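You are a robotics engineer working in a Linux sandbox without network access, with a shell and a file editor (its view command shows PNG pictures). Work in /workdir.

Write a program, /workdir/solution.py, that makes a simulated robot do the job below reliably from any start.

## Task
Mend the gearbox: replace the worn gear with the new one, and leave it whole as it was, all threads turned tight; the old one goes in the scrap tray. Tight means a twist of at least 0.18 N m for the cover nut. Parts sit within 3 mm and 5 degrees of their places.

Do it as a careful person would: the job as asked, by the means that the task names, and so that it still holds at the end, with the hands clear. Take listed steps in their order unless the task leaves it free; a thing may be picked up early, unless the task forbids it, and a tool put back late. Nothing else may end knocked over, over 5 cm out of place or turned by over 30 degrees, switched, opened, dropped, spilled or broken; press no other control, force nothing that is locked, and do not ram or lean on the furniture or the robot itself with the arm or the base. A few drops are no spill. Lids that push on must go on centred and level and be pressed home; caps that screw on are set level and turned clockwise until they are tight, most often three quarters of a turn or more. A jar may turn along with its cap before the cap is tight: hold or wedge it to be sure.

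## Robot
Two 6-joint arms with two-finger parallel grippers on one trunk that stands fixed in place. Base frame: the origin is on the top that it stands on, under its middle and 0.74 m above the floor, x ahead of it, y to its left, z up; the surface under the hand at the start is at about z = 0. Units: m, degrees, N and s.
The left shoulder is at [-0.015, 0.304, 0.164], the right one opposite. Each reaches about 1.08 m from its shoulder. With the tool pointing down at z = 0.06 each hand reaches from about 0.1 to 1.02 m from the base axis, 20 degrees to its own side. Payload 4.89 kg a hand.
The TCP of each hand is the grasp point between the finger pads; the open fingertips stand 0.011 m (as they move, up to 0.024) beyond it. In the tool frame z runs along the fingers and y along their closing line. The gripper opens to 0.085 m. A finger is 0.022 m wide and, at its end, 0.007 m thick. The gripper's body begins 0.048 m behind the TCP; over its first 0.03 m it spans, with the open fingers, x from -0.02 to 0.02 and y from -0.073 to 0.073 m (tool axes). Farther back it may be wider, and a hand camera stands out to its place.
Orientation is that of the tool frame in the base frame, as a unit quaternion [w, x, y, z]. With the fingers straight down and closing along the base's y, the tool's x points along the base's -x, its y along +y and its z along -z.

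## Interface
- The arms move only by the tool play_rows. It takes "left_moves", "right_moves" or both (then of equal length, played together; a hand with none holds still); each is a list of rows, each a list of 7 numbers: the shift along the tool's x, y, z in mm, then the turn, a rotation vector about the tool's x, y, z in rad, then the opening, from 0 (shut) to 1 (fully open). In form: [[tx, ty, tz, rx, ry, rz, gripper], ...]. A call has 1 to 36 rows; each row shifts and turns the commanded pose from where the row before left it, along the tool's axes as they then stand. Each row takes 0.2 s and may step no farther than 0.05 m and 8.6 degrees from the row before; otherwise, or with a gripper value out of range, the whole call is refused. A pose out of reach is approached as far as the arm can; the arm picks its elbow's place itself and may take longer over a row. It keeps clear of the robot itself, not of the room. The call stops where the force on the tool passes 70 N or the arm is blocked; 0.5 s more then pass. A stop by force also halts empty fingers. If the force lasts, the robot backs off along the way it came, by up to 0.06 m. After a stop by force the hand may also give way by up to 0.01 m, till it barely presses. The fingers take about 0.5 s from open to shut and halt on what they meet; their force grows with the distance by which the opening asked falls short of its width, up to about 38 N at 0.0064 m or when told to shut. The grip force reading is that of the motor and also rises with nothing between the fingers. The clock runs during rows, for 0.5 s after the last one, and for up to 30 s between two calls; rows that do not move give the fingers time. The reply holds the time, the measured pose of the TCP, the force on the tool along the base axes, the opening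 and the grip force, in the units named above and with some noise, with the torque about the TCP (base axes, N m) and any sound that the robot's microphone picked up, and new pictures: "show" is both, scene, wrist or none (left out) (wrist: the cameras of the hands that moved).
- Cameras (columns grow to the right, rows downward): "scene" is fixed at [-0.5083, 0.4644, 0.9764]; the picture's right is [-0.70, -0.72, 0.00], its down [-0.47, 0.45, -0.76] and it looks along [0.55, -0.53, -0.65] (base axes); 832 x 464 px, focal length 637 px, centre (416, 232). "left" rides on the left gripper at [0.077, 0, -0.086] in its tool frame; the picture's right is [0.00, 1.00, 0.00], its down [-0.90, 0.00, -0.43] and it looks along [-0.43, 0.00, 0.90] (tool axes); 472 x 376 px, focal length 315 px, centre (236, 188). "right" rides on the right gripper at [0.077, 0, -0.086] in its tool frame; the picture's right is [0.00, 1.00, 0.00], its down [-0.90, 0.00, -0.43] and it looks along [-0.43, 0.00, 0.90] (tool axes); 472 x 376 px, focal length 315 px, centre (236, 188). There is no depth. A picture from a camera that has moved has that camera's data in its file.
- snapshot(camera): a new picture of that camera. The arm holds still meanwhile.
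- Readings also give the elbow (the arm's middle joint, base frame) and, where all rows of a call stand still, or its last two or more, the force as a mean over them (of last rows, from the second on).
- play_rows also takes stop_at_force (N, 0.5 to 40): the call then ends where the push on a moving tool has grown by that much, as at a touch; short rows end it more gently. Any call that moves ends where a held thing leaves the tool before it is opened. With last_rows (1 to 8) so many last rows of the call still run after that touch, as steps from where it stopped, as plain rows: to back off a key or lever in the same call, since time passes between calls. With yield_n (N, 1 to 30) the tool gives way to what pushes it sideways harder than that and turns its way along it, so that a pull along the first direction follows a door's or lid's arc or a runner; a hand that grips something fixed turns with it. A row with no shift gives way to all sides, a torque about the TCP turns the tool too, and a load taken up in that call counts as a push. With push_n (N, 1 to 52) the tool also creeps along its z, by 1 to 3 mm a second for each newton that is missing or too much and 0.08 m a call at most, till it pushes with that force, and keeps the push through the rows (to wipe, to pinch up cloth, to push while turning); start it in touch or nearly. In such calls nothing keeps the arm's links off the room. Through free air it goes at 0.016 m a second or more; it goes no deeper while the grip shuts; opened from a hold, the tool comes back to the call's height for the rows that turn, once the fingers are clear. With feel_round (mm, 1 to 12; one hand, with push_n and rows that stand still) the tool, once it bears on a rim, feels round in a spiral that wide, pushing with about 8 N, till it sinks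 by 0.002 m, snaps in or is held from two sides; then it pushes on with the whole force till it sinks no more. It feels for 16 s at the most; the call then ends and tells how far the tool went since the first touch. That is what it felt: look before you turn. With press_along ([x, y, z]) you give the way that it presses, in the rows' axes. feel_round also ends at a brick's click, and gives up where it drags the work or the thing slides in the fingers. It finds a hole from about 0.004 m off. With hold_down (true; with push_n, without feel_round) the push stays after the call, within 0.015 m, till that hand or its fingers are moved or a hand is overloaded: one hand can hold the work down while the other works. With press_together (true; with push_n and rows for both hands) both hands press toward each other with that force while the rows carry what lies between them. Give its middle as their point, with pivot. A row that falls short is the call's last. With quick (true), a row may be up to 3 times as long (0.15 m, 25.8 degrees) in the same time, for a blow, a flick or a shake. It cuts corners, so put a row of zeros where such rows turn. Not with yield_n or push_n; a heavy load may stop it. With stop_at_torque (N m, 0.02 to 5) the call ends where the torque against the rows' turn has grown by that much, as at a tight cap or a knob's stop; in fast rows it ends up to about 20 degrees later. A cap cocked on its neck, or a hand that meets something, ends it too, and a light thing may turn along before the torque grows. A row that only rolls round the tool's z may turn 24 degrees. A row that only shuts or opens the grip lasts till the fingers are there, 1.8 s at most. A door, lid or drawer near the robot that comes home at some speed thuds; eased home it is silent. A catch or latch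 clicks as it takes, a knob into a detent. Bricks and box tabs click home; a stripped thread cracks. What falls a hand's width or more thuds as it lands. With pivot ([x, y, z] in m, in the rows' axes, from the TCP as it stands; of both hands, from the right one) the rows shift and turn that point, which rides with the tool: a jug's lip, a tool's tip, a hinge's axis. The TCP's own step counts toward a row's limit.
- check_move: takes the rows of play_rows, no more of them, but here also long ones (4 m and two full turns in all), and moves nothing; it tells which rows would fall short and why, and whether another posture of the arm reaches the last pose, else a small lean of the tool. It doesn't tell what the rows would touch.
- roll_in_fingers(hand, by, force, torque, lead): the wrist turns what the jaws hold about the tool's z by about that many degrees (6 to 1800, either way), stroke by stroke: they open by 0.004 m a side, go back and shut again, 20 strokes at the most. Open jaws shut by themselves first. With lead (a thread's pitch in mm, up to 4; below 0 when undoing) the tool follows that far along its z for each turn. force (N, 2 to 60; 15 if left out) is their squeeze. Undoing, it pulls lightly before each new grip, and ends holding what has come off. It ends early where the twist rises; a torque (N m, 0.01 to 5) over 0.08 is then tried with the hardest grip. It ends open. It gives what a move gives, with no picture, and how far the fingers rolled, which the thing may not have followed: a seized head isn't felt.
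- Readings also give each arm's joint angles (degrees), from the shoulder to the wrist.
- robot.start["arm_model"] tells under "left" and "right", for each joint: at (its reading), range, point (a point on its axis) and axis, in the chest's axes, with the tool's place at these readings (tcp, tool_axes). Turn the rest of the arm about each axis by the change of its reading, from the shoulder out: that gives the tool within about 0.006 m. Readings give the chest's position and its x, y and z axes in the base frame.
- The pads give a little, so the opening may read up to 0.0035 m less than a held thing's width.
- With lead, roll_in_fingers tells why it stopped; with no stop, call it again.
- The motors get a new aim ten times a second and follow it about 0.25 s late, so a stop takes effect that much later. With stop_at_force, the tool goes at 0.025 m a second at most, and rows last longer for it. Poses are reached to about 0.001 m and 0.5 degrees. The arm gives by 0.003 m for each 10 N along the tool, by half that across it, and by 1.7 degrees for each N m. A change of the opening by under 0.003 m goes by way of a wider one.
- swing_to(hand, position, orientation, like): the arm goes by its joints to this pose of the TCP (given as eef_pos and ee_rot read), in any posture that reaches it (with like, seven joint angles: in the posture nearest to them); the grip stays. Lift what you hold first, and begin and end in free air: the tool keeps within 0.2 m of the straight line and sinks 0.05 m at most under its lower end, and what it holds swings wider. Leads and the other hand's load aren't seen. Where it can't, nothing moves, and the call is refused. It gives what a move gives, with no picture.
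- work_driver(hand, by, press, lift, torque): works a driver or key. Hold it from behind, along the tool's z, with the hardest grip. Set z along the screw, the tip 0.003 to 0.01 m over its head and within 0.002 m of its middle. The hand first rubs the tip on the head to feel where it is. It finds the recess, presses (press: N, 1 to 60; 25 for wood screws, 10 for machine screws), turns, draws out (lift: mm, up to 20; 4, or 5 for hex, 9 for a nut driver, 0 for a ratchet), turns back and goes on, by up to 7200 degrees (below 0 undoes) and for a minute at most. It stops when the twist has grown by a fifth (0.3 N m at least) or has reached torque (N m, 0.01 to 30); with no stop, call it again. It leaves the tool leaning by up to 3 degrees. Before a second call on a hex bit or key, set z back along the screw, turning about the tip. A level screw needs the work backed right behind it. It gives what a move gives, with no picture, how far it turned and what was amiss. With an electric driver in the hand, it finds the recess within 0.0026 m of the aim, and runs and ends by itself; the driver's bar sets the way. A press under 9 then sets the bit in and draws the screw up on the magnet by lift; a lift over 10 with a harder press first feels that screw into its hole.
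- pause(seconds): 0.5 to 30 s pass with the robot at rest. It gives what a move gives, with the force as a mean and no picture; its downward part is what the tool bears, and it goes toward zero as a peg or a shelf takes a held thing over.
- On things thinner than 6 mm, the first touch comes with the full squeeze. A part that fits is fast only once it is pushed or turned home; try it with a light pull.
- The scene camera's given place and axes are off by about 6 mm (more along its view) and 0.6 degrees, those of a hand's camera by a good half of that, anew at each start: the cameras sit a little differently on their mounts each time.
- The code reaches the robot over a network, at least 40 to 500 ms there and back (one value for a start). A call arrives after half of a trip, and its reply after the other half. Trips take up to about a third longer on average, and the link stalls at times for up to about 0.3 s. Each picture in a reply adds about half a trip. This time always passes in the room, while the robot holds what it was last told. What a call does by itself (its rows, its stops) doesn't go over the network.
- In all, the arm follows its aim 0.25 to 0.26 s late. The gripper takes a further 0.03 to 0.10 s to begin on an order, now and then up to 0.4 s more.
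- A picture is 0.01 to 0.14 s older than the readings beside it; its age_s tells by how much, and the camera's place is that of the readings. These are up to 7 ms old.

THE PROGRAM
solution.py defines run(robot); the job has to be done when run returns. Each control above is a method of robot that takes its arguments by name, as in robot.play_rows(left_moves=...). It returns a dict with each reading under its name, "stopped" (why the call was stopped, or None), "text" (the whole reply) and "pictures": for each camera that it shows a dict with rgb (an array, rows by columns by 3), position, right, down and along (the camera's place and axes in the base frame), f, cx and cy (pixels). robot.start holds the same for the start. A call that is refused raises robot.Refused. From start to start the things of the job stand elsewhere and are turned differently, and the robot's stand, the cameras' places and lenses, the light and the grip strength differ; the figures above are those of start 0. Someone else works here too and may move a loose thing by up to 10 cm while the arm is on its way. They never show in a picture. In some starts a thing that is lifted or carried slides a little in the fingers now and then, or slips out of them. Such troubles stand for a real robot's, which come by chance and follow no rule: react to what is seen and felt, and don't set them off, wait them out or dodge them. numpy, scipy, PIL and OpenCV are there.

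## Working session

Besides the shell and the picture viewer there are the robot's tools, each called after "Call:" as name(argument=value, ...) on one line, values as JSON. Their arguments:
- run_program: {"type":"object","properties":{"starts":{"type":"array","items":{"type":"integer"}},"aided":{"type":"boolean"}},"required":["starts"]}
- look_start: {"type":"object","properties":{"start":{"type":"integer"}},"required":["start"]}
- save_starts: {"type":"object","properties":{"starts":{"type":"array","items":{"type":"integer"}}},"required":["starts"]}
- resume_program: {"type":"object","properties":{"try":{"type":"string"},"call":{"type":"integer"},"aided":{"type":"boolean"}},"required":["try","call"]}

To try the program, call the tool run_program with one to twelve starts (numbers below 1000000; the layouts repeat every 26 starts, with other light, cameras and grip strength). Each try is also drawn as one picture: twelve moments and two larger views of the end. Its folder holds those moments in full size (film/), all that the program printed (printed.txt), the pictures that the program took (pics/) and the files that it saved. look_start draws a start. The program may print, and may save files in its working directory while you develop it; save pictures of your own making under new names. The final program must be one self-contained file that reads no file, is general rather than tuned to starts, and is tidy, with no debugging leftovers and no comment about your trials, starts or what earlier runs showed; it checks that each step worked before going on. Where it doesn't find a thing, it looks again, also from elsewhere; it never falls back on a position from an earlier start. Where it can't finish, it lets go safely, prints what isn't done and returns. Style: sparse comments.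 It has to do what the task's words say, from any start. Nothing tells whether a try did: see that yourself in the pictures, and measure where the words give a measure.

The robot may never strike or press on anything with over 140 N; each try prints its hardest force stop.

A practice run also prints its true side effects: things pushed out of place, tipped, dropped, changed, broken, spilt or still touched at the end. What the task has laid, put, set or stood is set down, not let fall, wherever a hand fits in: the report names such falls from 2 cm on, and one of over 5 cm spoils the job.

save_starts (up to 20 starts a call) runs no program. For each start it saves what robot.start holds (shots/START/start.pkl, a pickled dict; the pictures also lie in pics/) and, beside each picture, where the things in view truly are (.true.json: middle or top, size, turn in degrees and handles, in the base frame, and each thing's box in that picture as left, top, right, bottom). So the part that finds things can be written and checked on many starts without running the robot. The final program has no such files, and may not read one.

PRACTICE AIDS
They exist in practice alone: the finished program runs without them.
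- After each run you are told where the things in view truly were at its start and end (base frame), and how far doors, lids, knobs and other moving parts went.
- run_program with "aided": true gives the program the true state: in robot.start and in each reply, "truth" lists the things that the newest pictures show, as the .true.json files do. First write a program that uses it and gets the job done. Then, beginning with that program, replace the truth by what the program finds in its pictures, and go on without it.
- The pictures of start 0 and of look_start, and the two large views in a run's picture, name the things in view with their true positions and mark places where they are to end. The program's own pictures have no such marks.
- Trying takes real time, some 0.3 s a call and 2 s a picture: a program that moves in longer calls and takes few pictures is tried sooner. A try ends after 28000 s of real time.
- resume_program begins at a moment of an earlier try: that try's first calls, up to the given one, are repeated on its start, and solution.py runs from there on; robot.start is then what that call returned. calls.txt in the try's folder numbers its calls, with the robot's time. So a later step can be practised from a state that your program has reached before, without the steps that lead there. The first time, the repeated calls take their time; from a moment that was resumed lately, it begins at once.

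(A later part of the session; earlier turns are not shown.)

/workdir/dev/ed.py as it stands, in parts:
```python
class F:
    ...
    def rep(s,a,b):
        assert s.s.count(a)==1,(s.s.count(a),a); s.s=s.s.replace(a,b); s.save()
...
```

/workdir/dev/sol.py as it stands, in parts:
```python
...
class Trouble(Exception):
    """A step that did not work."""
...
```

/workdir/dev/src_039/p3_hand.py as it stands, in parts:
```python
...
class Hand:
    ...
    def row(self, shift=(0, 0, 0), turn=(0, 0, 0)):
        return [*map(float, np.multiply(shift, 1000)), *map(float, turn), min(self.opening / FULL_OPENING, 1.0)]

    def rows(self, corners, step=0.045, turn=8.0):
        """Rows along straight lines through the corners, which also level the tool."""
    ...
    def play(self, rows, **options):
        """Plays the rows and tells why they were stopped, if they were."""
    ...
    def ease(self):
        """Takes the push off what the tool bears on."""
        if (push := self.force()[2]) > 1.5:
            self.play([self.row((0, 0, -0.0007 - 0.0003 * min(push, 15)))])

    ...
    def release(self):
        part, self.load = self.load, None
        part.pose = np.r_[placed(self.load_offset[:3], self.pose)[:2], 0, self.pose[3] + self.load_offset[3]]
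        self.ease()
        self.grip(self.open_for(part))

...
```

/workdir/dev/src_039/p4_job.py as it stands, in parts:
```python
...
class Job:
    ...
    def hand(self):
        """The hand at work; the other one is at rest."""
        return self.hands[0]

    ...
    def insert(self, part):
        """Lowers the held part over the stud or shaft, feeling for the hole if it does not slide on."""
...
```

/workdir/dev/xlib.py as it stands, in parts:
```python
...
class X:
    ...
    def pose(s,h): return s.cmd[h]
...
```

```bash
cd /workdir && sed -n 420,600p src/p4_job.py; cat dev/t55.py; cat dev/logger.py; cat dev/ed.py
```

```text
        hand = self.hand
        low, high = hand.stroke(self.nut.opening)
        for _ in range(3):
            begin = hand.pose.copy()
            hand.roll(low - begin[3], push_n=5)
            self.undone -= begin[3] - low
            if hand.tug():
                return
            hand.settle(begin[2] - 0.003)
            self.regrip(np.r_[begin[:3], high])
        raise Trouble('the thread of the cover nut did not take')

    # Steps

    def fetch(self, part, place=None):
        """Takes the part in a hand that can reach the place, by way of the table if no hand reaches both."""
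        if part.fallen and not part.seated:
            self.set_right(part)
        for _ in range(2):
            direct = self.approach(part, place)
            self.grasp(part)
            if part is self.nut and part.seated:
                self.unscrew()
            self.lift(part)
            if direct:
                return
            self.park(part, 'handing over')
        raise Trouble(f'no hand can bring the {part.name} to the {place.name}')

    def get_ready(self):
        for hand in self.hands:
            hand.shift(raised(hand.pose, SURVEY_HEIGHT), 0.04)
        self.hands.sort(key=lambda hand: hand.side * hand.pose[1])
        self.use(self.hand.other)

    def find_things(self):
        wanted = [self.box, self.scrap, self.new]
        for viewpoint in VIEWPOINTS:
            views = self.survey(viewpoint)
            for thing in wanted:
                thing.spot([self.masked(view, thing) for view in views], least=max(thing.score, 0.6))
            if all(thing.score > 0.7 for thing in wanted):
                break
        for thing in wanted:
            if thing.pose is None:
                self.use(self.hand.other)
                raise Trouble(f'the {thing.name} is not to be found')
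        for part in self.parts[:4]:
            part.pose = part.seat_pose(self.box)

    def check_cameras(self):
        for hand in self.hands * 2:
            if not hand.camera.calibrated:
                self.use(hand)
                self.find_things()
                self.calibrate()
        if not any(hand.camera.calibrated for hand in self.hands):
            raise Trouble('the cameras could not be checked')

    def take_off(self, part):
        if part.seated:
            self.fetch(part)
            self.park(part)

    def discard(self, part):
        if part.seated or self.scrap.distance(part.pose[:3]) > -0.01:
            self.fetch(part, self.scrap)
            self.set_down(part, self.hand.order(*self.destinations(self.hand, part, self.scrap)))
        self.locate(self.scrap)
        self.locate(part)
        if self.scrap.distance(part.pose[:3]) > -0.01:
            raise Trouble(f'the {part.name} is not in the scrap tray')

    def put_on(self, part):
        if not part.seated:
            self.locate(self.box)
            self.fetch(part, self.box)
            self.insert(part)
            if part is self.nut:
                self.start_thread()
            self.hand.release()
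            part.seated = True
        if not part.in_seat(self.locate(self.box), self.box):
            self.doubtful = part
            raise Trouble(f'the {part.name} is not in its seat')

    def tighten(self, nut):
        """Runs the nut down, then draws it up till three readings show it tight, pressing the gearbox to the table."""
        hand = self.hand
        self.approach(nut, None)
        start = nut.pose[:3] + [0, 0, nut.hold + 0.001]
        hand.lower(np.r_[start, hand.pose[3]] + 0.008 * UP)
        low, high = hand.stroke(nut.opening)
        twists = [0.0] * 3
        while twists[0] < TIGHT and self.undone > -1080:
            self.regrip(np.r_[start, high] + THREAD_PITCH * np.clip(self.undone / 360, 0, 7) * UP)
            if hand.roll(low + 60 - high, 23 if self.undone > 900 else 8, lead=THREAD_PITCH, stop_at_torque=0.12):
                level = hand.pose[2]
                for _ in range(14):
                    hand.roll(-4, push_n=14)
                    twists = sorted(twists + [hand.twist()])[-3:]
                    if twists[0] >= TIGHT or hand.pose[2] < level - 0.003:
                        break
                hand.ease()
            self.undone -= high - hand.pose[3]
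        hand.grip(nut.opening)
        if twists[0] < TIGHT or self.undone > 900:
            raise Trouble('the cover nut does not draw the cover down')
        view = self.locate(self.box)
        if not (nut.in_seat(view, self.box) and self.cover.in_seat(view, self.box)):
            raise Trouble('the gearbox is not whole')
        print(f'The cover nut is tight at {np.mean(twists):.2f} N m.')

    def clear_hand(self):
        """Gets the hand empty, up and upright, with what it held set down."""
        hand, part = self.hand, self.hand.load
        if part and (hand.lost() or not hand.rise(TRAVEL_HEIGHT)):
            hand.release()
            self.doubtful, part.fallen = part, True
        elif not part and hand.opening == SHUT and hand.pose[2] < TRAVEL_HEIGHT:
            hand.grip(min(hand.width + 0.014, FULL_OPENING))
        if not hand.rise(TRAVEL_HEIGHT):
            raise Trouble(f'the {hand.name} hand is caught')
        if hand.load:
            self.park(part)
        hand.tip(0)

    def recover(self):
        """Clears the hand and looks for the part that was lost or missed, which may also be in its seat."""
        missed = self.doubtful
        self.clear_hand()
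        if part := self.doubtful:
            last = part.pose.copy()
            view = self.look(*self.box.look_poses()) if apart(last, self.box.pose) < 0.12 else None
            if view is not None:
                self.box.measure(self.masked(view, self.box))
                part.seated = part.in_seat(view, self.box)
            self.locate(self.box if part.seated else part)
            self.doubtful = None
            if part is missed and not part.seated and apart(last, part.pose) < 0.004:
                self.rescue(part)

    def let_go(self):
        hand = self.hand
        with suppress(Trouble, self.Refused):
            self.clear_hand()
        with suppress(Trouble, self.Refused):
            if hand.load:
                hand.settle(hand.load.hold - 0.008)
                hand.release()
                hand.rise(TRAVEL_HEIGHT)

    def attempt(self, step, *args):
        for tries in range(6):
            try:
                if tries:
                    self.recover()
                return step(*args)
            except (Trouble, self.Refused) as trouble:
                print(f'Trouble: {trouble}.')
        raise Trouble('giving up')

    def run(self):
        steps = [('get the arms ready', self.get_ready), ('find the things', self.check_cameras)]
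        steps += [(f'take off the {part.name}', self.take_off, part) for part in (self.nut, self.cover, self.idler)]
        steps += [('put the worn gear in the scrap tray', self.discard, self.worn)]
        steps += [(f'put on the {part.name}', self.put_on, part)
                  for part in (self.new, self.idler, self.cover, self.nut)]
        steps += [('tighten the cover nut', self.tighten, self.nut)]
        try:
            while steps:
                self.attempt(*steps[0][1:])
                steps.pop(0)
            print('The gearbox is mended.')
        except Trouble:
            self.let_go()
            print('Not done: ' + '; '.join(step[0] for step in steps) + '.')


def run(robot):
    Job(robot).run()
import glob,re,sys,numpy as np
R={}; REL={}
for f in sorted(sum([glob.glob(f'/workdir/runs/{p}*/trace.txt') for p in sys.argv[1:]],[])):
    L=open(f).read().split('\n')
    def P(l):
        m=re.search(r'\[ *(\S+) +(\S+) +(\S+?) *\] az.*F \[(\S+), (\S+), (\S+)\].* w([\d.]+)',l); return m and (float(m[3]),float(m[6]),float(m[7]))
    for i,l in enumerate(L):
        if l.startswith('lift') and ('gear' in l or 'idler' in l):
            a,b,c=P(L[i-3]),P(L[i-2]),P(L[i-1])
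            if a and b and c: R.setdefault((l.strip(),'seat' if c[0]>45 else 'table'),[]).append((a[1],b[0]-a[0],c[0]-a[0],c[1]))
        p,q=P(l),P(L[i-1]) if i else None
        if p and q and 8<q[2]<17 and p[2]>24 and p[0]<70 and ' r2 ' in l: REL.setdefault('push_n' in L[i-1],[]).append((q[1],p[1],p[0]-q[0]))
np.set_printoptions(precision=1,suppress=True)
for k,v in R.items(): print(k,len(v),'[push, rise, rise after shut, F after]',*np.percentile(v,[0,10,50,90,100],0).T,sep='  ')
for k,v in REL.items(): print('release without ease' if k else 'release after ease',len(v),*np.percentile(v,[0,10,50,90,100],0).T,sep='  ')


# ---- dev only
import pickle as _pk, time as _tm, traceback as _tb, builtins as _bi
np.set_printoptions(precision=1, suppress=True, linewidth=200)
LOG = dict(views=[], truth={}, states=[])
_out = open('trace.txt', 'w', buffering=1)
def note(*a): _bi.print(*a, file=_out)
def print(*a): _bi.print(*a); note('!!', *a)
mm = lambda p: None if p is None else np.asarray(p) * [1000, 1000, 1000, 1][:len(p)]
class Proxy:
    def __init__(s, r): s.r = r; s.start = r.start; s.Refused = r.Refused; s.n = 0; s.clock = 0; s.see(r.start)
    def see(s, L):
        for t in L.get('truth') or []: LOG['truth'][t['name']] = t
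    def check_move(s, **k):
        L = s.r.check_move(**k); s.n += 1
        if 'fall short' in L['text']: note('   #%d check' % s.n, L['text'][:200])
        return L
    def play_rows(s, **k):
        L = s.r.play_rows(**k); s.n += 1; s.see(L); s.clock = L['clock']
        h = 'left' if 'left_moves' in k else 'right'; q = L[h + '_ee_rot']; R = Rotation.from_quat(q[1:] + q[:1]).as_matrix()
        ex = ' | '.join(l for l in L['text'].split('\n') if l and not l.startswith(('clock', 'left_', 'right_', 'chest', 'left joints', 'right joints', 'head pan')) and 'truth' not in l[:10])
        note('   #%d %.0fs %s r%d' % (s.n, L['clock'], h[0], len(k[h + '_moves'])), ','.join('%s=%s' % (a[:7], b) for a, b in k.items() if 'moves' not in a), mm(L[h + '_eef_pos']), 'az%.1f' % np.degrees(np.arctan2(R[1, 0], R[0, 0])), 't%.1f' % np.degrees(np.arccos(min(1, -R[2, 2]))),
             'F', L.get(h + '_mean force') or L[h + '_force'], 'T', L[h + '_ft_torque'][2], 'w%.1f' % (L[h + '_gripper_width'] * 1000), ex[:150])
        if 'leant' in ex or 'blocked' in ex: print('LEAN', s.n, ex[:120])
        return L
def _wrap(cls, name, after=None):
    f = getattr(cls, name)
    def g(self, *a, **k):
        if after is None: note(name, *[getattr(x, 'name', '') for x in a])
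        r = f(self, *a, **k)
        if after: after(self, r, *a)
        return r
    setattr(cls, name, g)
TN = {'gearbox': 'gearbox housing', 'cover': 'gearbox cover', 'leaflet': 'gearbox leaflet', 'idler': 'idler gear'}
def tpose(t):
    T = LOG['truth'].get(TN.get(t.name, t.name)) or next((v for k, v in LOG['truth'].items() if t.name in k), None)
    if T is None: return None
    c = np.r_[T.get('centre') or T.get('top'), T.get('yaw', 0)]
    if t.name == 'gearbox': c[:3] += .018 * unit(c[3])
    if t.name == 'leaflet': c[3] += 90; c[:3] -= .2965 * unit(c[3])
    return c
def _seen(kind):
    def f(t, r, *a):
        T = tpose(t); note('  >', kind, t.name, r, mm(t.pose), *(['err', mm(t.pose - T)[[0, 1]], '%.1f' % wrap(t.pose[3] - T[3])] if T is not None and t.pose is not None else []))
    return f
for _n in ('use', 'survey', 'calibrate', 'locate', 'approach', 'grasp', 'lift', 'unscrew', 'park', 'set_down', 'insert', 'start_thread', 'recover', 'rescue'):
    if hasattr(Job, _n): _wrap(Job, _n)
for _c in (Nut, Cover, Gear): _wrap(_c, 'in_seat', lambda t, r, *a: note('  > in_seat', t.name, r))
_wrap(Thing, 'spot', _seen('spot'))
for _c in (Thing, Gear, Tray): _wrap(_c, 'measure', _seen('measure'))
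def _v(h, v):
    P = h.reply['pictures'][h.name]
    LOG['views'].append(dict(n=h.robot.n, hand=h.name, pic={**P, 'rgb': None}, png=cv2.imencode('.png', P['rgb'])[1], tool=h.pose, w=h.width, load=h.load and h.load.name, err=h.camera.error.copy(), wood=h.camera.wood, truth=h.reply.get('truth')))
_wrap(Hand, 'view', _v)
def _held(h, v):
    T = h.load and next((t for t in h.reply.get('truth') or [] if t['name'] == TN.get(h.load.name, h.load.name)), None)
    if T: note('  > held', h.load.name, mm(spin(h.pose[3]).T @ (np.array(T['centre']) - h.pose[:3]) + [0, 0, h.load.hold - h.load.height / 2]), 'tilt', T['tilt'], 'model', mm(h.load_offset[:2]))
_wrap(Hand, 'view', _held)
_m, _fo, _ft = match, fit_outline, fit_teeth
def match(*a):
    r = _m(*a); note('    match %.2f' % r[0]); return r
def fit_outline(views, *a, **k):
    r = _fo(views, *a, **k); note('    outline %.2f' % r[1], *(['CAL', np.degrees(views[0].camera.error[:3]).round(2).tolist(), views[0].camera.error[3:] * 1000] if k else [])); return r
def fit_teeth(*a):
    r = _ft(*a); note('    teeth %.2f' % r[1], mm(r[0])); return r
_att = Job.attempt
def _attempt(self, step, *a):
    rb = self.hand.robot
    for h in self.hands: h.robot = None; h.reply = {k: v for k, v in h.reply.items() if k != 'pictures'}
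    LOG['states'].append((rb.n, step.__name__, [x.name for x in a], _dump(self)))
    for h in self.hands: h.robot = rb
    note('== STEP', step.__name__, *[x.name for x in a], 'after call', rb.n, 'clock', rb.clock)
    return _att(self, step, *a)
Job.attempt = _attempt
def _dump(j):
    return dict(order=[h.name for h in j.hands], bare=None if j.bare is None else j.bare.copy(), undone=j.undone,
                cams={h.name: copy.deepcopy(vars(h.camera)) for h in j.hands}, opening={h.name: (h.opening, h.span, h.resting) for h in j.hands},
                things={t.name: (None if t.pose is None else t.pose.copy(), getattr(t, 'seated', None)) for t in (j.leaflet, j.box, j.scrap, *j.parts)})
def main(job): job.run()
def run(robot):
    rb = Proxy(robot); t0 = _tm.process_time()
    try: main(Job(rb))
    except Exception: print(_tb.format_exc()[-900:])
    print('clock', rb.clock, 'calls', rb.n, 'cpu %.0f' % (_tm.process_time() - t0))
    LOG['start'] = {k: v for k, v in robot.start.items() if k != 'pictures'}
    _pk.dump(LOG, open('log.pkl', 'wb'))
_see = Proxy.see; FIRST = {}; TOLD = {}
def see(s, L):
    _see(s, L)
    for t in L.get('truth') or []:
        if 'leaflet' in t['name'] or 'spares' in t['name'] or 'scrap' in t['name']:
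            c = np.array((t.get('centre') or t.get('top'))[:2]); c0 = FIRST.setdefault(t['name'], c)
            if np.hypot(*(c - c0)) > 0.005: print('MOVED', t['name'], 'by call', s.n, mm(c - c0)); FIRST[t['name']] = c
Proxy.see = see
class F:
    def __init__(s,n): s.p='/workdir/src/'+{1:'p1_vision',2:'p2_things',3:'p3_hand',4:'p4_job'}[n]+'.py'; s.s=open(s.p).read()
    def rep(s,a,b):
        assert s.s.count(a)==1,(s.s.count(a),a); s.s=s.s.replace(a,b); s.save()
    def between(s,a,b,new):
        i=s.s.index(a); j=s.s.index(b,i+1); s.s=s.s[:i]+new+s.s[j:]; s.save()
    def save(s): open(s.p,'w').write(s.s)
```

```bash
cd /workdir && cat src/p2_things.py; ls runs | tail -30
```

```text
# ---------------------------------------------------------------- things

class Thing:
    """Something on the table: its bulk, how it looks, and where it was last seen."""
    yaws = [0]
    look_ahead = 0.02
    kind = outline = None

    def __init__(self, name, bounds, height):
        self.name, self.bounds, self.height = name, bounds, height
        self.pose, self.score = None, 0.0

    def corners(self, pose, grow=0.0):
        xs, ys = np.add(self.bounds, [-grow, grow, -grow, grow]).reshape(2, 2)
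        return placed(np.vstack([grid(xs, ys, -grow), grid(xs, ys, self.height + grow)]), pose)

    def distance(self, points):
        local = (points - self.pose[:3]) @ spin(self.pose[3])
        x0, x1, y0, y1 = self.bounds
        gap = np.maximum([x0, y0, -1] - local, local - [x1, y1, self.height])
        return np.linalg.norm(np.maximum(gap, 0), axis=-1) + np.minimum(gap.max(-1), 0)

    def spot(self, views, span=0.43, near=False, least=0.6):
        """Takes the best place for it in the views as its pose, if that scores well enough."""
        centre, step, yaws = (0.05, 0.0), 0.004, self.yaws
        if near:
            centre, step = self.pose, 0.002
            yaws = self.pose[3] + np.arange(-30, 31, 3) if len(yaws) > 1 else yaws
        score, (x, y, yaw) = match(views, self.pattern, centre, span, yaws, step)
        if score > least:
            self.pose, self.score = np.array([x, y, 0.0, yaw]), score
        return score > least

    def measure(self, view):
        """Updates the pose from a close view; tells whether it is there."""
        for searching in (False, True):
            if searching and not self.spot([view], 0.05, near=True):
                break
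            pose, fit = fit_outline([view], self.outline, self.pose, (0, 1, 3) if len(self.yaws) > 1 else (0, 1))
            if fit > 0.5:
                self.pose = pose
                return True
        return False

    def look_poses(self):
        """TCP poses from which to measure it, and how much each is to be avoided."""
        headings, farther = map(np.ravel, np.meshgrid(ANY_HEADING, [0, 0.03, 0.07, 0.11]))
        behind = (CAMERA_PLACE[0] - self.look_ahead - farther)[:, None] * unit(headings)
        return poses(self.pose[:3] * [1, 1, 0] - behind + TRAVEL_HEIGHT * UP[:3], headings), farther / 0.007

    def poses_across(self, middle, half_width, height, sides=(-1, 1)):
        """Looks with the camera just inside a long edge, so that all four edges show against what is below."""
        choices = [0, -0.035, 0.035], sides, [0, -13, 13, -26, 26], [0, 0.04, 0.08]
        along, side, turn, rise = map(np.ravel, np.meshgrid(*choices))
        cameras = np.column_stack([middle + along, side * (half_width - 0.01), height + rise])
        headings = self.pose[3] + 90 * side + turn
        tools = poses(placed(cameras, self.pose) - CAMERA_PLACE[0] * unit(headings), headings)
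        return tools, np.abs(along) / 0.012 + np.abs(turn) / 10 + rise / 0.03


class Leaflet(Thing):
    """The leaning board. It faces the work, so its frame is set well in front of it, with x pointing at it."""
    yaws = np.arange(0, 360, 3)
    FRONT, SLOPE = 0.2, 0.717

    def __init__(self):
        super().__init__('leaflet', (self.FRONT, self.FRONT + 0.2, -0.215, 0.215), 0.27)
        drawings = [self.face([0.018, 0.026], [0.13, 0.16, 0.19]), self.face([0.068], [-0.005, 0.04]),
                    self.face([0.048, 0.058], [-0.178, -0.165, -0.11])]
        self.pattern = [('not paper', self.border(0.007)), ('paper', self.border(-0.007)),
                        ('yellow', np.vstack(drawings))]

    def border(self, grow):
        sides = self.face(np.linspace(0.01, 0.08, 6), [-0.215 - grow, 0.215 + grow])
        return np.vstack([sides, grid([self.FRONT - grow], np.linspace(-0.2, 0.2, 15), 0)])

    def face(self, heights, ys):
        return np.vstack([grid([self.FRONT + self.SLOPE * z], ys, z) for z in heights])

    def corners(self, pose, grow=0.0):
        return placed(self.face(np.linspace(0, self.height, 10), np.linspace(-0.215, 0.215, 9)), pose)

    def distance(self, points):
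        x, _, z = np.moveaxis((points - self.pose[:3]) @ spin(self.pose[3]), -1, 0)
        return np.maximum(super().distance(points), (self.FRONT + self.SLOPE * z - x) / np.hypot(1, self.SLOPE))


class Tray(Thing):
    kind = 'red'
    yaws = np.arange(0, 90, 6)

    def __init__(self, name, colour):
        super().__init__(name, TRAY, 0.012)
        self.pattern = [(colour, frame(TRAY, 0.006, -0.006)), (colour, frame(TRAY, 0.006, -0.035)),
                        ('not ' + colour, frame(TRAY, 0.006, 0.008))]

    def measure(self, view):
        return self.spot([view], 0.1, near=True)

    def look_poses(self):
        return poses(self.pose[:3] + [0, 0, 0.14], ANY_HEADING), 0.0


class Box(Thing):
    """The gearbox: measured on its cover while that is on, else on its base plate."""
    kind = 'yellow'
    yaws = np.arange(0, 360, 5)

    def __init__(self, cover):
        super().__init__('gearbox', PLATE, 0.061)
        self.cover = cover

    @property
    def pattern(self):
        motor_end = ('grey', grid([-0.108, -0.095, -0.082], [-0.03, -0.02, 0.02, 0.03], PLATE_TOP))
        if self.cover.seated:
            return [('yellow', frame(COVER, 0.047, -0.005)), ('not yellow', frame(COVER, 0.047, 0.008)), motor_end]
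        return [('grey', frame(PLATE, PLATE_TOP, -0.005)), ('not grey', frame(PLATE, PLATE_TOP, 0.007)),
                ('yellow', grid(np.linspace(-0.055, 0.055, 8), [-0.023, 0.023], 0.016))]

    @property
    def outline(self):
        return ('yellow', *rectangle(COVER, 0.047)) if self.cover.seated else ('grey', *rectangle(PLATE, PLATE_TOP))

    def look_poses(self):
        return self.poses_across(0.01, COVER[3] if self.cover.seated else PLATE[3], 0.14)


class Part(Thing):
    """A part of the gearbox.

    seat: its place in the gearbox's frame; rest: how high its underside is when it first meets the
    stud or shaft; hold: the TCP's height over its underside; width: where the fingers take it.
    """

    def __init__(self, name, bounds, height, seat, rest, hold, width):
        super().__init__(name, bounds, height)
        self.seat, self.rest, self.hold, self.width = np.array(seat), rest, hold, width
        self.opening, self.rim = width + 0.014, 2 * bounds[3]
        self.seated, self.fallen = True, False

    def seat_pose(self, box):
        return np.r_[placed(self.seat, box.pose), box.pose[3]]

    def headings(self, pose, seated):
        return ANY_HEADING


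class Nut(Part):
    kind = 'red'
    look_ahead = 0.008

    def __init__(self):
        super().__init__('cover nut', (-0.013, 0.013) * 2, 0.014, (0, 0, 0.047), STUD_TOP, 0.027, 0.026)
        self.pattern = [('red', circle(0.009, 0.014)[0]), ('not red', circle(0.019, 0.014)[0])]
        self.outline = ('red', *circle(0.013, 0.014, 48))

    def in_seat(self, view, box):
        middle = self.seat_pose(box) + [0, 0, 0.003, 0]
        return view.sample(view.colour('red'), view.pixels(placed(self.pattern[0][1], middle))).mean() > 0.6


class Cover(Part):
    kind = 'yellow'
    yaws = np.arange(0, 180, 5)

    def __init__(self):
        super().__init__('cover', COVER, 0.015, (0, 0, 0.032), STUD_TOP - 0.011, 0.023, 0.056)
        self.pattern = [('yellow', frame(COVER, 0.015, -0.005)), ('not yellow', frame(COVER, 0.015, 0.008)),
                        ('not grey', frame(COVER, 0.015, 0.02))]
        self.outline = ('yellow', *rectangle(COVER, 0.015))

    def spot(self, views, *args, **options):
        yaw = self.pose[3]
        found = super().spot(views, *args, **options)
        self.pose[3] = yaw + wrap(self.pose[3] - yaw, 180)
        return found

    def in_seat(self, view, box):
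        expected = self.seat_pose(box)
        pose, fit = fit_outline([view], self.outline, expected)
        return fit > 0.6 and apart(pose, expected) < 0.003 and abs(pose[3] - expected[3]) < 3

    def headings(self, pose, seated):
        return pose[3] + np.array([0.0, 180.0])

    def look_poses(self):
        return self.poses_across(0, COVER[3], 0.108)


class Gear(Part):
    """Taken by its hub or pinion with the fingertips on the disc, so that it cannot tip in them."""
    kind = 'gear'
    DISC = 0.008
    COOLNESS = {'blue': (0.6, 3.0), 'white': (0.05, 0.55), 'brown': (-0.5, 0.0)}

    def __init__(self, name, colour, height, seat, rest, width):
        super().__init__(name, (-0.021, 0.021) * 2, height, seat, rest, self.DISC + 0.024, width)
        self.opening, self.coolness = 0.026, self.COOLNESS[colour]
        self.pattern = [(colour, np.vstack([circle(r, 0.01)[0] for r in (0.011, 0.015)])),
                        ('not ' + colour, circle(0.028, 0.01)[0])]

    def headings(self, pose, seated):
        return pose[3] + np.add.outer([0, 180], [0, -15, 15, -30, 30]).ravel() if seated else ANY_HEADING

    def measure(self, view):
        for span in (0.015, 0.07):
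            centre, strength = fit_teeth(view, np.r_[self.pose[:2], 0.01], span)
            face = np.median(view.sample(view.coolness(), view.pixels(centre + circle(0.014)[0])))
            if strength > 0.5 and self.coolness[0] < face < self.coolness[1]:
                self.pose = np.r_[centre[:2], 0, 0]
                return True
        return False

    def in_seat(self, view, box):
        expected = self.seat_pose(box)[:3] + [0, 0, self.DISC]
        centre, strength = fit_teeth(view, expected, 0.004)
        return strength > 0.6 and apart(centre, expected) < 0.002


037_start232
038_start18
038_start232
038_start9
039_start260
039_start261
039_start262
039_start263
039_start264
039_start265
039_start266
039_start267
039_start268
039_start269
039_start270
039_start271
040_start272
040_start273
040_start274
040_start275
040_start276
040_start277
040_start278
040_start279
040_start280
040_start281
040_start282
040_start283
041_start273
042_start273
```

```bash
cd /workdir && cat runs/*/trace.txt | grep -o -i -E "(stopped|Stopped)[^|]*" | sed -E 's/[0-9]+(\.[0-9]+)?/N/g' | cut -c1-130 | sort | uniq -c | sort -rn | head -30; ls runs/040_start273 runs/042_start273; cat runs/040_start273/printed.txt; python3 dev/t55.py 036 038 042 041
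```

```text
     46 stopped in row N (left hand): the torque grew by the amount asked; the commanded pose is now the measured one
     35 stopped in row N (right hand): the torque grew by the amount asked; the commanded pose is now the measured one
     26 stopped in row N (right hand): the force on the tool changed by as much as was asked; the commanded pose now lies on the row's lin
     23 stopped in row N (left hand): the force on the tool changed by as much as was asked; the commanded pose now lies on the row's line
      8 stopped in row N (left hand): the held thing left the tool; the commanded pose is now the measured one
      7 stopped in row N (right hand): it sank and bears again, or is held from two si
      6 stopped in row N (left hand): the force on the tool passed its limit at N N (the readings are from after the s
      5 stopped in row N (left hand): it sank and bears again, or is held from two sides;
      4 stopped in row N (right hand): the held thing left the tool; the commanded pose is now the measured one
      4 stopped in row N (right hand): it sank and bears again, or is held from two sid
      4 stopped in row N (left hand): the force on the tool passed its limit at N N (the readings are from after the stop); the commanded 
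      4 stopped in row N (left hand): it sank and bears again, or is held from two sides; th
      4 stopped in row N (left hand): it sank and bears again, or is held from two side
      2 stopped in row N (left hand): it sank and bears again, or is held from two sides
      1 stopped in row N (right hand): the torque grew by the amount asked; the commande
      1 stopped in row N (right hand): it sank and bears again, or is held from two sides; th
      1 stopped in row N (right hand): it sank and bears again, or is held from two sides;
      1 stopped in row N (right hand): it sank and bears again, or is held from two sides
      1 stopped in row N (right hand): it sank and bears again, or is held from two side
      1 stopped in row N (right hand): it sank and bears again, or is held from two s
      1 stopped in row N (right hand): it sank
      1 stopped in row N (right hand):
      1 stopped in row N (left hand): the arm was blocked (forearm on something outside); the commanded pose is now the measured one)
      1 stopped in row N (left hand): t
      1 stopped in row N (left hand): it sank and bears again, or is held from two sides; the c
      1 stopped in row N (left hand): it sank and bears again, or is held from two sides; t
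      1 stopped in row N (left hand): it sank and bears again, or is held from two sides; 
runs/040_start273:
calls.txt
film
film.png
pics
printed.txt
solution.py

runs/042_start273:
calls.txt
film
film.png
pics
printed.txt
solution.py
Trouble: the fingers missed the idler.
The cover nut is tight at 0.32 N m.
The gearbox is mended.
('lift idler', 'seat')  4  [push, rise, rise after shut, F after]  [2.1 2.2 2.7 3.2 3.4]  [0.  0.  0.5 1.  1. ]  [0.5 0.7 1.1 1.1 1.1]  [0.1 0.3 0.9 1.2 1.2]
('lift worn gear', 'seat')  1  [push, rise, rise after shut, F after]  [2.1 2.1 2.1 2.1 2.1]  [1. 1. 1. 1. 1.]  [1. 1. 1. 1. 1.]  [0.2 0.2 0.2 0.2 0.2]
('lift new gear', 'table')  1  [push, rise, rise after shut, F after]  [3.7 3.7 3.7 3.7 3.7]  [0. 0. 0. 0. 0.]  [0.8 0.8 0.8 0.8 0.8]  [2.9 2.9 2.9 2.9 2.9]
('lift idler', 'table')  1  [push, rise, rise after shut, F after]  [2.3 2.3 2.3 2.3 2.3]  [1.3 1.3 1.3 1.3 1.3]  [1.2 1.2 1.2 1.2 1.2]  [0.1 0.1 0.1 0.1 0.1]
release after ease  8  [-0.7 -0.4  0.1  0.5  1. ]  [-0.2 -0.2 -0.1  0.1  0.2]  [-0.4 -0.2 -0.1  0.   0.1]
```

```bash
cd /workdir && for f in $(grep -l "passed its limit" runs/*/trace.txt); do echo "=== $f"; grep -B4 -A1 "passed its limit" $f | cut -c1-170; done | tail -90
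```

```text
=== runs/016_start27/trace.txt
recover
   #237 422s l r2 stop_at=9 [134.1  83.1  78.1] az-34.8 t0.2 F [-3.7, 0.4, 1.0] T 0.01 w25.7 stopped in row 1 (left hand): the force on the tool changed by as much as was
park cover nut
set_down cover nut 
   #239 427s l r7  [224.3  60.4  71.2] az-30.4 t0.5 F [-0.4, 1.8, -1.0] T -0.03 w23.9 stops so far: 1, the hardest at 70 N | stopped in row 7 (left hand): the force on th
!! Trouble: the left hand did not get there (stopped in row 7 (left hand): the force on the tool passed its limit at 70 N (the readings are from after the stop); the comm
recover
   #240 429s l r2 stop_at=9 [222.5  60.2 100.5] az-30.4 t0.1 F [-0.7, 0.1, -13.2] T -0.01 w23.9 stops so far: 1, the hardest at 70 N
park cover nut
set_down cover nut 
   #242 433s l r4  [220.8  59.   70.9] az-29.9 t0.4 F [-0.9, -0.6, -10.8] T -0.03 w23.9 stops so far: 2, the hardest at 70 N | stopped in row 4 (left hand): the force on 
!! Trouble: the left hand did not get there (stopped in row 4 (left hand): the force on the tool passed its limit at 70 N (the readings are from after the stop); the comm
recover
--
recover
   #246 441s l r2 stop_at=9 [220.9  59.2  75.8] az-29.9 t0.3 F [1.0, 0.2, -13.0] T 0.01 w23.9 stops so far: 2, the hardest at 70 N
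park cover nut
set_down cover nut 
   #248 445s l r5  [221.2  58.7  70.6] az-29.9 t0.2 F [0.0, -0.9, -13.1] T -0.03 w23.9 stops so far: 3, the hardest at 70 N | stopped in row 5 (left hand): the force on t
!! Trouble: the left hand did not get there (stopped in row 5 (left hand): the force on the tool passed its limit at 70 N (the readings are from after the stop); the comm
recover
   #249 447s l r2 stop_at=9 [220.5  59.6 100.1] az-29.9 t0.2 F [-0.2, 0.5, -13.7] T -0.02 w23.2 stops so far: 3, the hardest at 70 N
park cover nut
set_down cover nut 
   #251 450s l r4  [221.6  59.1  70.7] az-29.9 t0.1 F [0.0, -0.9, -11.9] T 0.0 w23.6 stops so far: 4, the hardest at 70 N | stopped in row 4 (left hand): the force on the
!! Trouble: the left hand did not get there (stopped in row 4 (left hand): the force on the tool passed its limit at 70 N (the readings are from after the stop); the comm
!! Not done: put on the cover nut; tighten the cover nut.
=== runs/017_start27/trace.txt
grasp new gear
   #173 326s l r3 stop_at=6 [234.6 166.   39.7] az-44.5 t0.1 F [-1.0, 0.8, -0.5] T 0.02 w26.0 
   #174 328s l r8 push_n=3 [234.3 166.3  32. ] az-44.5 t0.1 F [-0.02, -0.08, 0.2] T -0.01 w26.0 
   #175 330s l r3 push_n=3 [235.2 166.5  31.7] az-44.4 t0.0 F [-0.62, 0.36, 3.25] T 0.02 w26.3 
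   #176 331s l r2  [234.9 166.7  32.5] az-44.5 t0.0 F [-1.05, 0.8, 6.19] T 0.0 w10.9 stops so far: 1, the hardest at 70 N | stopped in row 1 (left hand): the force on the
lift new gear
=== runs/021_start58/trace.txt
   #195 364s l r1  [166.5 -10.2  80.3] az-80.3 t0.3 F [0.1, 0.4, -0.3] T 0.03 w10.5 
   #196 368s l r14 push_n=4.0,yield_n=1 [166.6 -10.7  61.4] az-80.3 t0.2 F [0.33, -0.18, -0.21] T 0.01 w10.5 
   #197 371s l r13 push_n=4.0,yield_n=1 [166.4 -10.5  51.1] az-80.3 t0.2 F [0.03, 0.01, 1.67] T 0.04 w10.5 
   #198 373s l r5 push_n=4.0,yield_n=1 [166.4 -10.5  51.1] az-80.3 t0.2 F [-0.19, 0.37, 3.59] T 0.01 w10.5 
   #199 374s l r2  [166.2  -9.2  51. ] az-80.3 t0.2 F [-0.53, 1.39, 6.55] T 0.0 w26.3 stops so far: 1, the hardest at 70 N | stopped in row 1 (left hand): the force on th
locate gearbox
```

```bash
cd /workdir && grep -n -A7 "^grasp" runs/038_start9/trace.txt runs/038_start18/trace.txt | cut -c1-190 | head -120
```

```text
runs/038_start9/trace.txt:129:grasp cover nut
runs/038_start9/trace.txt-130-   #98 201s l r2 stop_at=6 [205.2 -26.4  77.3] az-164.9 t0.4 F [0.5, -0.1, -0.1] T -0.01 w40.0 
runs/038_start9/trace.txt-131-   #99 202s l r1  [203.9 -27.2  73.4] az-164.9 t0.3 F [-0.2, 1.3, 0.0] T -0.02 w40.0 
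runs/038_start9/trace.txt-132-   #100 203s l r1  [203.9 -25.6  74.4] az-164.9 t0.1 F [-0.1, -0.2, 0.0] T 0.03 w40.0 
runs/038_start9/trace.txt-133-   #101 204s l r1  [204.8 -26.9  74.4] az-164.4 t0.1 F [0.4, -0.2, -0.2] T -0.01 w40.0 
runs/038_start9/trace.txt-134-   #102 206s l r2  [204.4 -27.3  74.4] az-164.4 t0.3 F [-1.24, 1.2, 0.52] T 0.02 w25.6 
runs/038_start9/trace.txt-135-unscrew
runs/038_start9/trace.txt-136-   #103 207s l r2  [204.4 -27.3  74.4] az-164.4 t0.3 F [-0.46, 0.27, 0.07] T -0.01 w40.2 
--
runs/038_start9/trace.txt:265:grasp cover
runs/038_start9/trace.txt-266-   #214 439s l r3 stop_at=6 [203.8 -25.   58.1] az-79.3 t0.2 F [1.0, 0.1, 0.3] T 0.0 w70.5 
runs/038_start9/trace.txt-267-   #215 440s l r1  [204.1 -25.   54.4] az-79.3 t0.4 F [0.5, 0.0, -0.1] T 0.0 w70.5 
runs/038_start9/trace.txt-268-   #216 441s l r1  [203.7 -26.   55.9] az-79.4 t0.0 F [0.4, 0.0, -0.5] T 0.0 w70.5 
runs/038_start9/trace.txt-269-   #217 443s l r2  [204.5 -26.1  55.7] az-79.3 t0.0 F [-0.19, 0.05, 0.3] T -0.02 w55.9 
runs/038_start9/trace.txt-270-lift cover
runs/038_start9/trace.txt-271-   #218 444s l r1 stop_at=9 [204.6 -25.3  75.2] az-79.3 t0.0 F [0.7, -0.6, 0.5] T -0.04 w55.9 
runs/038_start9/trace.txt-272-park cover
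--
runs/038_start9/trace.txt:349:grasp idler
runs/038_start9/trace.txt-350-   #279 599s l r2 stop_at=6 [203.9 -26.6  68. ] az100.7 t0.4 F [0.1, -0.4, -0.5] T 0.01 w26.5 
runs/038_start9/trace.txt-351-   #280 600s l r1  [204.  -26.4  68. ] az100.7 t0.3 F [0.2, 0.7, 1.3] T -0.03 w26.5 
runs/038_start9/trace.txt-352-   #281 603s l r8 push_n=3 [203.7 -26.4  60.2] az100.7 t0.3 F [-0.1, -0.14, -0.01] T -0.01 w26.5 
runs/038_start9/trace.txt-353-   #282 604s l r3 push_n=3 [203.7 -26.4  59.7] az100.7 t0.2 F [-0.5, 0.62, 2.83] T -0.03 w26.5 
runs/038_start9/trace.txt-354-   #283 606s l r1  [203.7 -26.4  60.7] az100.7 t0.3 F [0.0, -0.5, 0.2] T 0.04 w26.5 
runs/038_start9/trace.txt-355-   #284 607s l r2  [203.7 -26.4  60.7] az100.7 t0.3 F [-0.05, 0.07, 0.14] T 0.02 w16.2 
runs/038_start9/trace.txt-356-lift idler
--
runs/038_start18/trace.txt:130:grasp cover nut
runs/038_start18/trace.txt-131-   #99 196s l r2 stop_at=6 [196.8 -84.2  78. ] az-179.9 t0.3 F [0.0, -0.2, -0.8] T 0.02 w39.7 
runs/038_start18/trace.txt-132-   #100 197s l r1  [196.6 -83.9  74. ] az-179.9 t0.3 F [0.1, 0.4, 0.1] T 0.0 w39.7 
runs/038_start18/trace.txt-133-   #101 198s l r1  [197.6 -85.7  74.2] az179.7 t0.4 F [-0.2, 1.0, 0.6] T 0.0 w39.7 
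runs/038_start18/trace.txt-134-   #102 198s l r1  [197.2 -84.4  72.9] az-179.9 t0.3 F [-0.3, 0.0, 0.5] T 0.01 w39.7 
runs/038_start18/trace.txt-135-   #103 200s l r2  [197.3 -84.8  73.1] az180.0 t0.2 F [-0.44, -2.05, 0.46] T 0.01 w25.5 
runs/038_start18/trace.txt-136-unscrew
runs/038_start18/trace.txt-137-   #104 201s l r2  [197.8 -84.2  73.1] az180.0 t0.2 F [-0.13, -0.61, 0.03] T 0.01 w40.0 
--
runs/038_start18/trace.txt:273:grasp cover
runs/038_start18/trace.txt-274-   #222 415s l r3 stop_at=6 [196.  -84.1  58.3] az96.9 t0.3 F [-0.2, 0.1, -1.0] T 0.01 w70.2 
runs/038_start18/trace.txt-275-   #223 416s l r1  [196.3 -84.2  55.7] az96.9 t0.6 F [0.3, 0.3, 0.4] T 0.01 w70.2 
runs/038_start18/trace.txt-276-   #224 418s l r2  [196.5 -84.2  55.9] az96.9 t0.4 F [0.4, 0.04, 0.39] T 0.0 w56.0 
runs/038_start18/trace.txt-277-lift cover
runs/038_start18/trace.txt-278-   #225 419s l r1 stop_at=9 [196.  -83.8  74.7] az96.8 t0.2 F [0.3, -0.2, -0.1] T -0.01 w56.0 
runs/038_start18/trace.txt-279-park cover
runs/038_start18/trace.txt-280-set_down cover 
--
runs/038_start18/trace.txt:355:grasp idler
runs/038_start18/trace.txt-356-   #285 546s l r2 stop_at=6 [197.3 -85.2  67.8] az-83.7 t0.0 F [0.7, -0.1, -0.6] T 0.0 w25.7 
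runs/038_start18/trace.txt-357-   #286 547s l r1  [196.4 -84.4  67.9] az-83.7 t0.0 F [-0.5, 0.2, 0.8] T 0.0 w25.7 
runs/038_start18/trace.txt-358-   #287 548s l r1  [196.4 -84.4  67.8] az-83.7 t0.0 F [0.1, -0.1, 0.5] T -0.03 w25.7 
runs/038_start18/trace.txt-359-   #288 549s l r1  [196.4 -84.4  67.8] az-83.7 t0.0 F [-0.8, 0.2, -0.4] T 0.0 w25.7 
runs/038_start18/trace.txt-360-   #289 550s l r1  [197.5 -85.   67.6] az-83.7 t0.0 F [-0.3, 0.4, 0.6] T 0.03 w25.7 
runs/038_start18/trace.txt-361-   #290 552s l r8 push_n=3 [196.9 -84.8  59.9] az-83.7 t0.0 F [-0.05, -0.12, -0.05] T 0.0 w25.7 
runs/038_start18/trace.txt-362-   #291 554s l r3 push_n=3 [197.  -85.   59.8] az-83.7 t0.0 F [-0.03, 0.54, 3.36] T -0.01 w25.7 
```

```bash
cd /workdir && python3 - <<'E'
import sys; sys.path.insert(0,'dev')
from ed import F
h=F(3)
h.rep("""            if self.reply['stopped']:
                break
        return self.reply['stopped']
""","""            if stop := self.reply['stopped']:
                if 'passed its limit' in stop or 'blocked' in stop:
                    raise Trouble(f'the {self.name} arm met something ({stop})')
                return stop
        return None
""")
h.rep("""        stop = self.play(self.rows(self.way_to_rest[1:]))
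        self.resting = True
        if stop:
""","""        self.resting = True
        if stop := self.play(self.rows(self.way_to_rest[1:])):
""")
h.rep("""    def tug(self):""","""    def back_off(self, gap):
        \"\"\"Rises till the tool is at least this far over what it bore on.\"\"\"
        level = self.pose[2]
        self.ease()
        for _ in range(4):
            if self.pose[2] < level + gap:
                self.play([self.row((0, 0, -0.0008))])

    def tug(self):""")
j=F(4)
j.rep("""            hand.play([hand.row((0, 0, -0.0018))])
        else:""","""            # The fingertips advance as they shut.
            hand.back_off(0.001)
        else:""")
j.rep("""            self.hand.release()
            part.seated = True
""","""            self.doubtful = part
            self.hand.release()
            self.doubtful, part.seated = None, True
""")
j.rep("""            hand.release()
            self.doubtful, part.fallen = part, True
""","""            self.doubtful, part.fallen = part, True
            hand.release()
""")
E
./mk.sh && diff <(cat dev/src_039/p3_hand.py dev/src_039/p4_job.py) <(cat src/p3_hand.py src/p4_job.py)
```

```text
1565 solution.py
196,198c196,200
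<             if self.reply['stopped']:
<                 break
<         return self.reply['stopped']
---
>             if stop := self.reply['stopped']:
>                 if 'passed its limit' in stop or 'blocked' in stop:
>                     raise Trouble(f'the {self.name} arm met something ({stop})')
>                 return stop
>         return None
236d237
<         stop = self.play(self.rows(self.way_to_rest[1:]))
238c239
<         if stop:
---
>         if stop := self.play(self.rows(self.way_to_rest[1:])):
304a306,313
>     def back_off(self, gap):
>         """Rises till the tool is at least this far over what it bore on."""
>         level = self.pose[2]
>         self.ease()
>         for _ in range(4):
>             if self.pose[2] < level + gap:
>                 self.play([self.row((0, 0, -0.0008))])
> 
562c571,572
<             hand.play([hand.row((0, 0, -0.0018))])
---
>             # The fingertips advance as they shut.
>             hand.back_off(0.001)
844a855
>             self.doubtful = part
846c857
<             part.seated = True
---
>             self.doubtful, part.seated = None, True
882d892
<             hand.release()
883a894
>             hand.release()
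```

Call:
run_program(starts=[264,265,267,273,279,283], aided=true)

```text
start 264: the program ran to its end; ended at 734 s after 362 calls; force stops 0; side effects: none; picture: runs/043_start264/film.png
truly, at the start (base frame, m): gearbox housing middle [0.206, -0.021, 0.029], turned -68.0 degrees; new gear middle [0.237, 0.181, 0.009], turned 115.0 degrees; gearbox cover middle [0.212, -0.038, 0.04], turned -68.0 degrees; cover nut middle [0.212, -0.038, 0.054], turned -68.0 degrees; scrap tray top [0.165, -0.217, 0.004], turned -95.0 degrees; red jack plug middle [0.538, -0.431, 0.006], turned -90.0 degrees; green jack plug middle [0.538, -0.459, 0.006], turned -90.0 degrees; white jack plug middle [0.538, 0.411, 0.006], turned -90.0 degrees; yellow jack plug middle [0.538, 0.441, 0.006], turned -90.0 degrees; blue jack plug middle [0.538, 0.471, 0.006], turned -90.0 degrees; red patch lead middle [0.385, -0.43, 0.003]; green patch lead middle [0.385, -0.46, 0.003]; gearbox leaflet middle [0.462, -0.003, 0.133], turned -85.0 degrees; white patch lead middle [0.385, 0.41, 0.003]; yellow patch lead middle [0.385, 0.44, 0.003]; blue patch lead middle [0.385, 0.47, 0.003]
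truly, at the end (base frame, m): gearbox housing middle [0.205, -0.022, 0.029], turned -68.0 degrees; new gear middle [0.202, -0.015, 0.028], turned 46.0 degrees; idler gear middle [0.212, -0.039, 0.035], turned 171.0 degrees; gearbox cover middle [0.212, -0.039, 0.039], turned -69.0 degrees; cover nut middle [0.212, -0.039, 0.054], turned 39.0 degrees; worn gear middle [0.167, -0.219, 0.013], turned -89.0 degrees; scrap tray top [0.165, -0.217, 0.004], turned -95.0 degrees; gearbox leaflet middle [0.462, -0.003, 0.133], turned -85.0 degrees; scrap tray middle [0.165, -0.217, 0.006], turned -95.0 degrees; spares tray middle [0.15, 0.17, 0.006], turned -95.0 degrees; red jack plug middle [0.232, -0.431, 0.006], turned -90.0 degrees; red patch lead middle [0.385, -0.43, 0.003]
The cover nut is tight at 0.34 N m.
The gearbox is mended.
clock 734.0 calls 362 cpu 50

start 265: the program ran to its end; ended at 549 s after 313 calls; force stops 0; side effects: none; picture: runs/043_start265/film.png
truly, at the start (base frame, m): gearbox housing middle [0.138, -0.013, 0.029], turned -118.0 degrees; new gear middle [0.283, 0.097, 0.009], turned 2.0 degrees; gearbox cover middle [0.13, -0.029, 0.04], turned -118.0 degrees; cover nut middle [0.13, -0.029, 0.054], turned -118.0 degrees; scrap tray top [0.157, -0.218, 0.004], turned -94.0 degrees; gearbox leaflet middle [0.449, -0.014, 0.133], turned -87.0 degrees; red jack plug middle [0.538, -0.431, 0.006], turned -90.0 degrees; green jack plug middle [0.538, -0.459, 0.006], turned -90.0 degrees; red patch lead middle [0.385, -0.43, 0.003]; green patch lead middle [0.385, -0.46, 0.003]; white jack plug middle [0.538, 0.411, 0.006], turned -90.0 degrees; yellow jack plug middle [0.538, 0.441, 0.006], turned -90.0 degrees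; blue jack plug middle [0.538, 0.471, 0.006], turned -90.0 degrees; white patch lead middle [0.385, 0.41, 0.003]; yellow patch lead middle [0.385, 0.44, 0.003]
truly, at the end (base frame, m): gearbox housing middle [0.137, -0.011, 0.029], turned -119.0 degrees; gearbox cover middle [0.128, -0.027, 0.039], turned -119.0 degrees; cover nut middle [0.128, -0.027, 0.054], turned -45.0 degrees; worn gear middle [0.158, -0.215, 0.013], turned -122.0 degrees; scrap tray top [0.157, -0.218, 0.004], turned -94.0 degrees; scrap tray middle [0.157, -0.218, 0.006], turned -94.0 degrees; gearbox leaflet middle [0.449, -0.014, 0.133], turned -87.0 degrees; spares tray middle [0.131, 0.196, 0.006], turned -106.0 degrees; red jack plug middle [0.232, -0.431, 0.006], turned -90.0 degrees; green jack plug middle [0.232, -0.459, 0.006], turned -90.0 degrees; red patch lead middle [0.385, -0.43, 0.003]
The cover nut is tight at 0.48 N m.
The gearbox is mended.
clock 548.6 calls 313 cpu 29

start 267: the program ran to its end; ended at 592 s after 338 calls; force stops 0; side effects: none; picture: runs/043_start267/film.png
truly, at the start (base frame, m): gearbox housing middle [0.129, 0.007, 0.029], turned 107.0 degrees; new gear middle [0.016, -0.241, 0.013], turned 102.0 degrees; gearbox cover middle [0.124, 0.024, 0.04], turned 107.0 degrees; cover nut middle [0.124, 0.024, 0.054], turned 107.0 degrees; scrap tray top [0.023, 0.227, 0.004], turned 114.0 degrees
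truly, at the end (base frame, m): gearbox housing middle [0.129, 0.006, 0.029], turned 108.0 degrees; new gear middle [0.131, -0.002, 0.028], turned 31.0 degrees; idler gear middle [0.123, 0.023, 0.035], turned -93.0 degrees; gearbox cover middle [0.123, 0.023, 0.039], turned 107.0 degrees; cover nut middle [0.123, 0.023, 0.054], turned -100.0 degrees; worn gear middle [0.022, 0.223, 0.013], turned 106.0 degrees; scrap tray top [0.023, 0.228, 0.004], turned 114.0 degrees; scrap tray middle [0.023, 0.228, 0.006], turned 114.0 degrees; spares tray middle [0.038, -0.2, 0.006], turned 92.0 degrees; gearbox leaflet middle [-0.231, -0.011, 0.133], turned 91.0 degrees
The cover nut is tight at 0.33 N m.
The gearbox is mended.
clock 591.9 calls 338 cpu 29

start 273: the program ran to its end; ended at 626 s after 346 calls; force stops 0; side effects: none; picture: runs/043_start273/film.png
truly, at the start (base frame, m): gearbox housing middle [0.133, 0.006, 0.029], turned 94.0 degrees; new gear middle [0.082, -0.273, 0.009], turned -129.0 degrees; gearbox cover middle [0.132, 0.024, 0.04], turned 94.0 degrees; cover nut middle [0.132, 0.024, 0.054], turned 94.0 degrees; scrap tray top [0.074, 0.216, 0.004], turned 75.0 degrees
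truly, at the end (base frame, m): gearbox housing middle [0.133, 0.005, 0.029], turned 94.0 degrees; new gear middle [0.133, -0.003, 0.028], turned -154.0 degrees; idler gear middle [0.132, 0.023, 0.035], turned -41.0 degrees; gearbox cover middle [0.131, 0.023, 0.039], turned 94.0 degrees; cover nut middle [0.132, 0.023, 0.054], turned -85.0 degrees; worn gear middle [0.076, 0.216, 0.013], turned 90.0 degrees; scrap tray top [0.074, 0.216, 0.004], turned 75.0 degrees; scrap tray middle [0.074, 0.216, 0.006], turned 75.0 degrees; spares tray middle [0.058, -0.185, 0.006], turned 88.0 degrees; gearbox leaflet middle [-0.217, -0.001, 0.133], turned 79.0 degrees
The cover nut is tight at 0.35 N m.
The gearbox is mended.
clock 626.0 calls 346 cpu 29

start 279: the program ran to its end; ended at 665 s after 348 calls; force stops 0; side effects: none; picture: runs/043_start279/film.png
truly, at the start (base frame, m): gearbox housing middle [0.189, -0.007, 0.029], turned -99.0 degrees; new gear middle [0.246, 0.149, 0.009], turned -54.0 degrees; gearbox cover middle [0.186, -0.024, 0.04], turned -99.0 degrees; cover nut middle [0.186, -0.024, 0.054], turned -99.0 degrees; scrap tray top [0.172, -0.226, 0.004], turned -60.0 degrees; gearbox leaflet middle [0.409, -0.034, 0.133], turned -84.0 degrees; red jack plug middle [0.538, -0.431, 0.006], turned -90.0 degrees; green jack plug middle [0.538, -0.459, 0.006], turned -90.0 degrees; red patch lead middle [0.385, -0.43, 0.003]; white jack plug middle [0.538, 0.411, 0.006], turned -90.0 degrees; green patch lead middle [0.385, -0.46, 0.003]; yellow jack plug middle [0.538, 0.441, 0.006], turned -90.0 degrees; blue jack plug middle [0.538, 0.471, 0.006], turned -90.0 degrees; white patch lead middle [0.385, 0.41, 0.003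]
truly, at the end (base frame, m): gearbox housing middle [0.188, -0.005, 0.029], turned -100.0 degrees; gearbox cover middle [0.185, -0.023, 0.039], turned -99.0 degrees; cover nut middle [0.185, -0.023, 0.054], turned -113.0 degrees; worn gear middle [0.174, -0.229, 0.013], turned -105.0 degrees; scrap tray top [0.172, -0.227, 0.004], turned -60.0 degrees; gearbox leaflet middle [0.409, -0.034, 0.133], turned -84.0 degrees; scrap tray middle [0.172, -0.227, 0.006], turned -60.0 degrees; spares tray middle [0.131, 0.198, 0.006], turned -97.0 degrees; red jack plug middle [0.232, -0.431, 0.006], turned -90.0 degrees; red patch lead middle [0.385, -0.43, 0.003]; green jack plug middle [0.232, -0.459, 0.006], turned -90.0 degrees
The cover nut is tight at 0.30 N m.
The gearbox is mended.
clock 665.0 calls 348 cpu 49

start 283: the program ran to its end; ended at 707 s after 354 calls; force stops 0; side effects: none; picture: runs/043_start283/film.png
truly, at the start (base frame, m): gearbox housing middle [0.23, -0.019, 0.029], turned -115.0 degrees; new gear middle [0.183, 0.171, 0.013], turned 18.0 degrees; gearbox cover middle [0.222, -0.035, 0.04], turned -115.0 degrees; cover nut middle [0.222, -0.035, 0.054], turned -115.0 degrees; scrap tray top [0.137, -0.229, 0.004], turned -104.0 degrees; red jack plug middle [0.538, -0.431, 0.006], turned -90.0 degrees; green jack plug middle [0.538, -0.459, 0.006], turned -90.0 degrees; gearbox leaflet middle [0.448, -0.029, 0.133], turned -91.0 degrees; red patch lead middle [0.385, -0.43, 0.003]; green patch lead middle [0.385, -0.46, 0.003]; white jack plug middle [0.538, 0.411, 0.006], turned -90.0 degrees
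truly, at the end (base frame, m): gearbox housing middle [0.229, -0.018, 0.029], turned -116.0 degrees; gearbox cover middle [0.221, -0.034, 0.039], turned -116.0 degrees; cover nut middle [0.221, -0.034, 0.054], turned -37.0 degrees; worn gear middle [0.138, -0.228, 0.013], turned -120.0 degrees; scrap tray top [0.137, -0.23, 0.004], turned -104.0 degrees; gearbox leaflet middle [0.448, -0.029, 0.133], turned -91.0 degrees; scrap tray middle [0.137, -0.23, 0.006], turned -104.0 degrees; spares tray middle [0.149, 0.195, 0.006], turned -88.0 degrees; red jack plug middle [0.232, -0.431, 0.006], turned -90.0 degrees; red patch lead middle [0.385, -0.43, 0.003]; green jack plug middle [0.232, -0.459, 0.006], turned -90.0 degrees; green patch lead middle [0.385, -0.46, 0.003]
The cover nut is tight at 0.31 N m.
The gearbox is mended.
clock 707.0 calls 354 cpu 50
```

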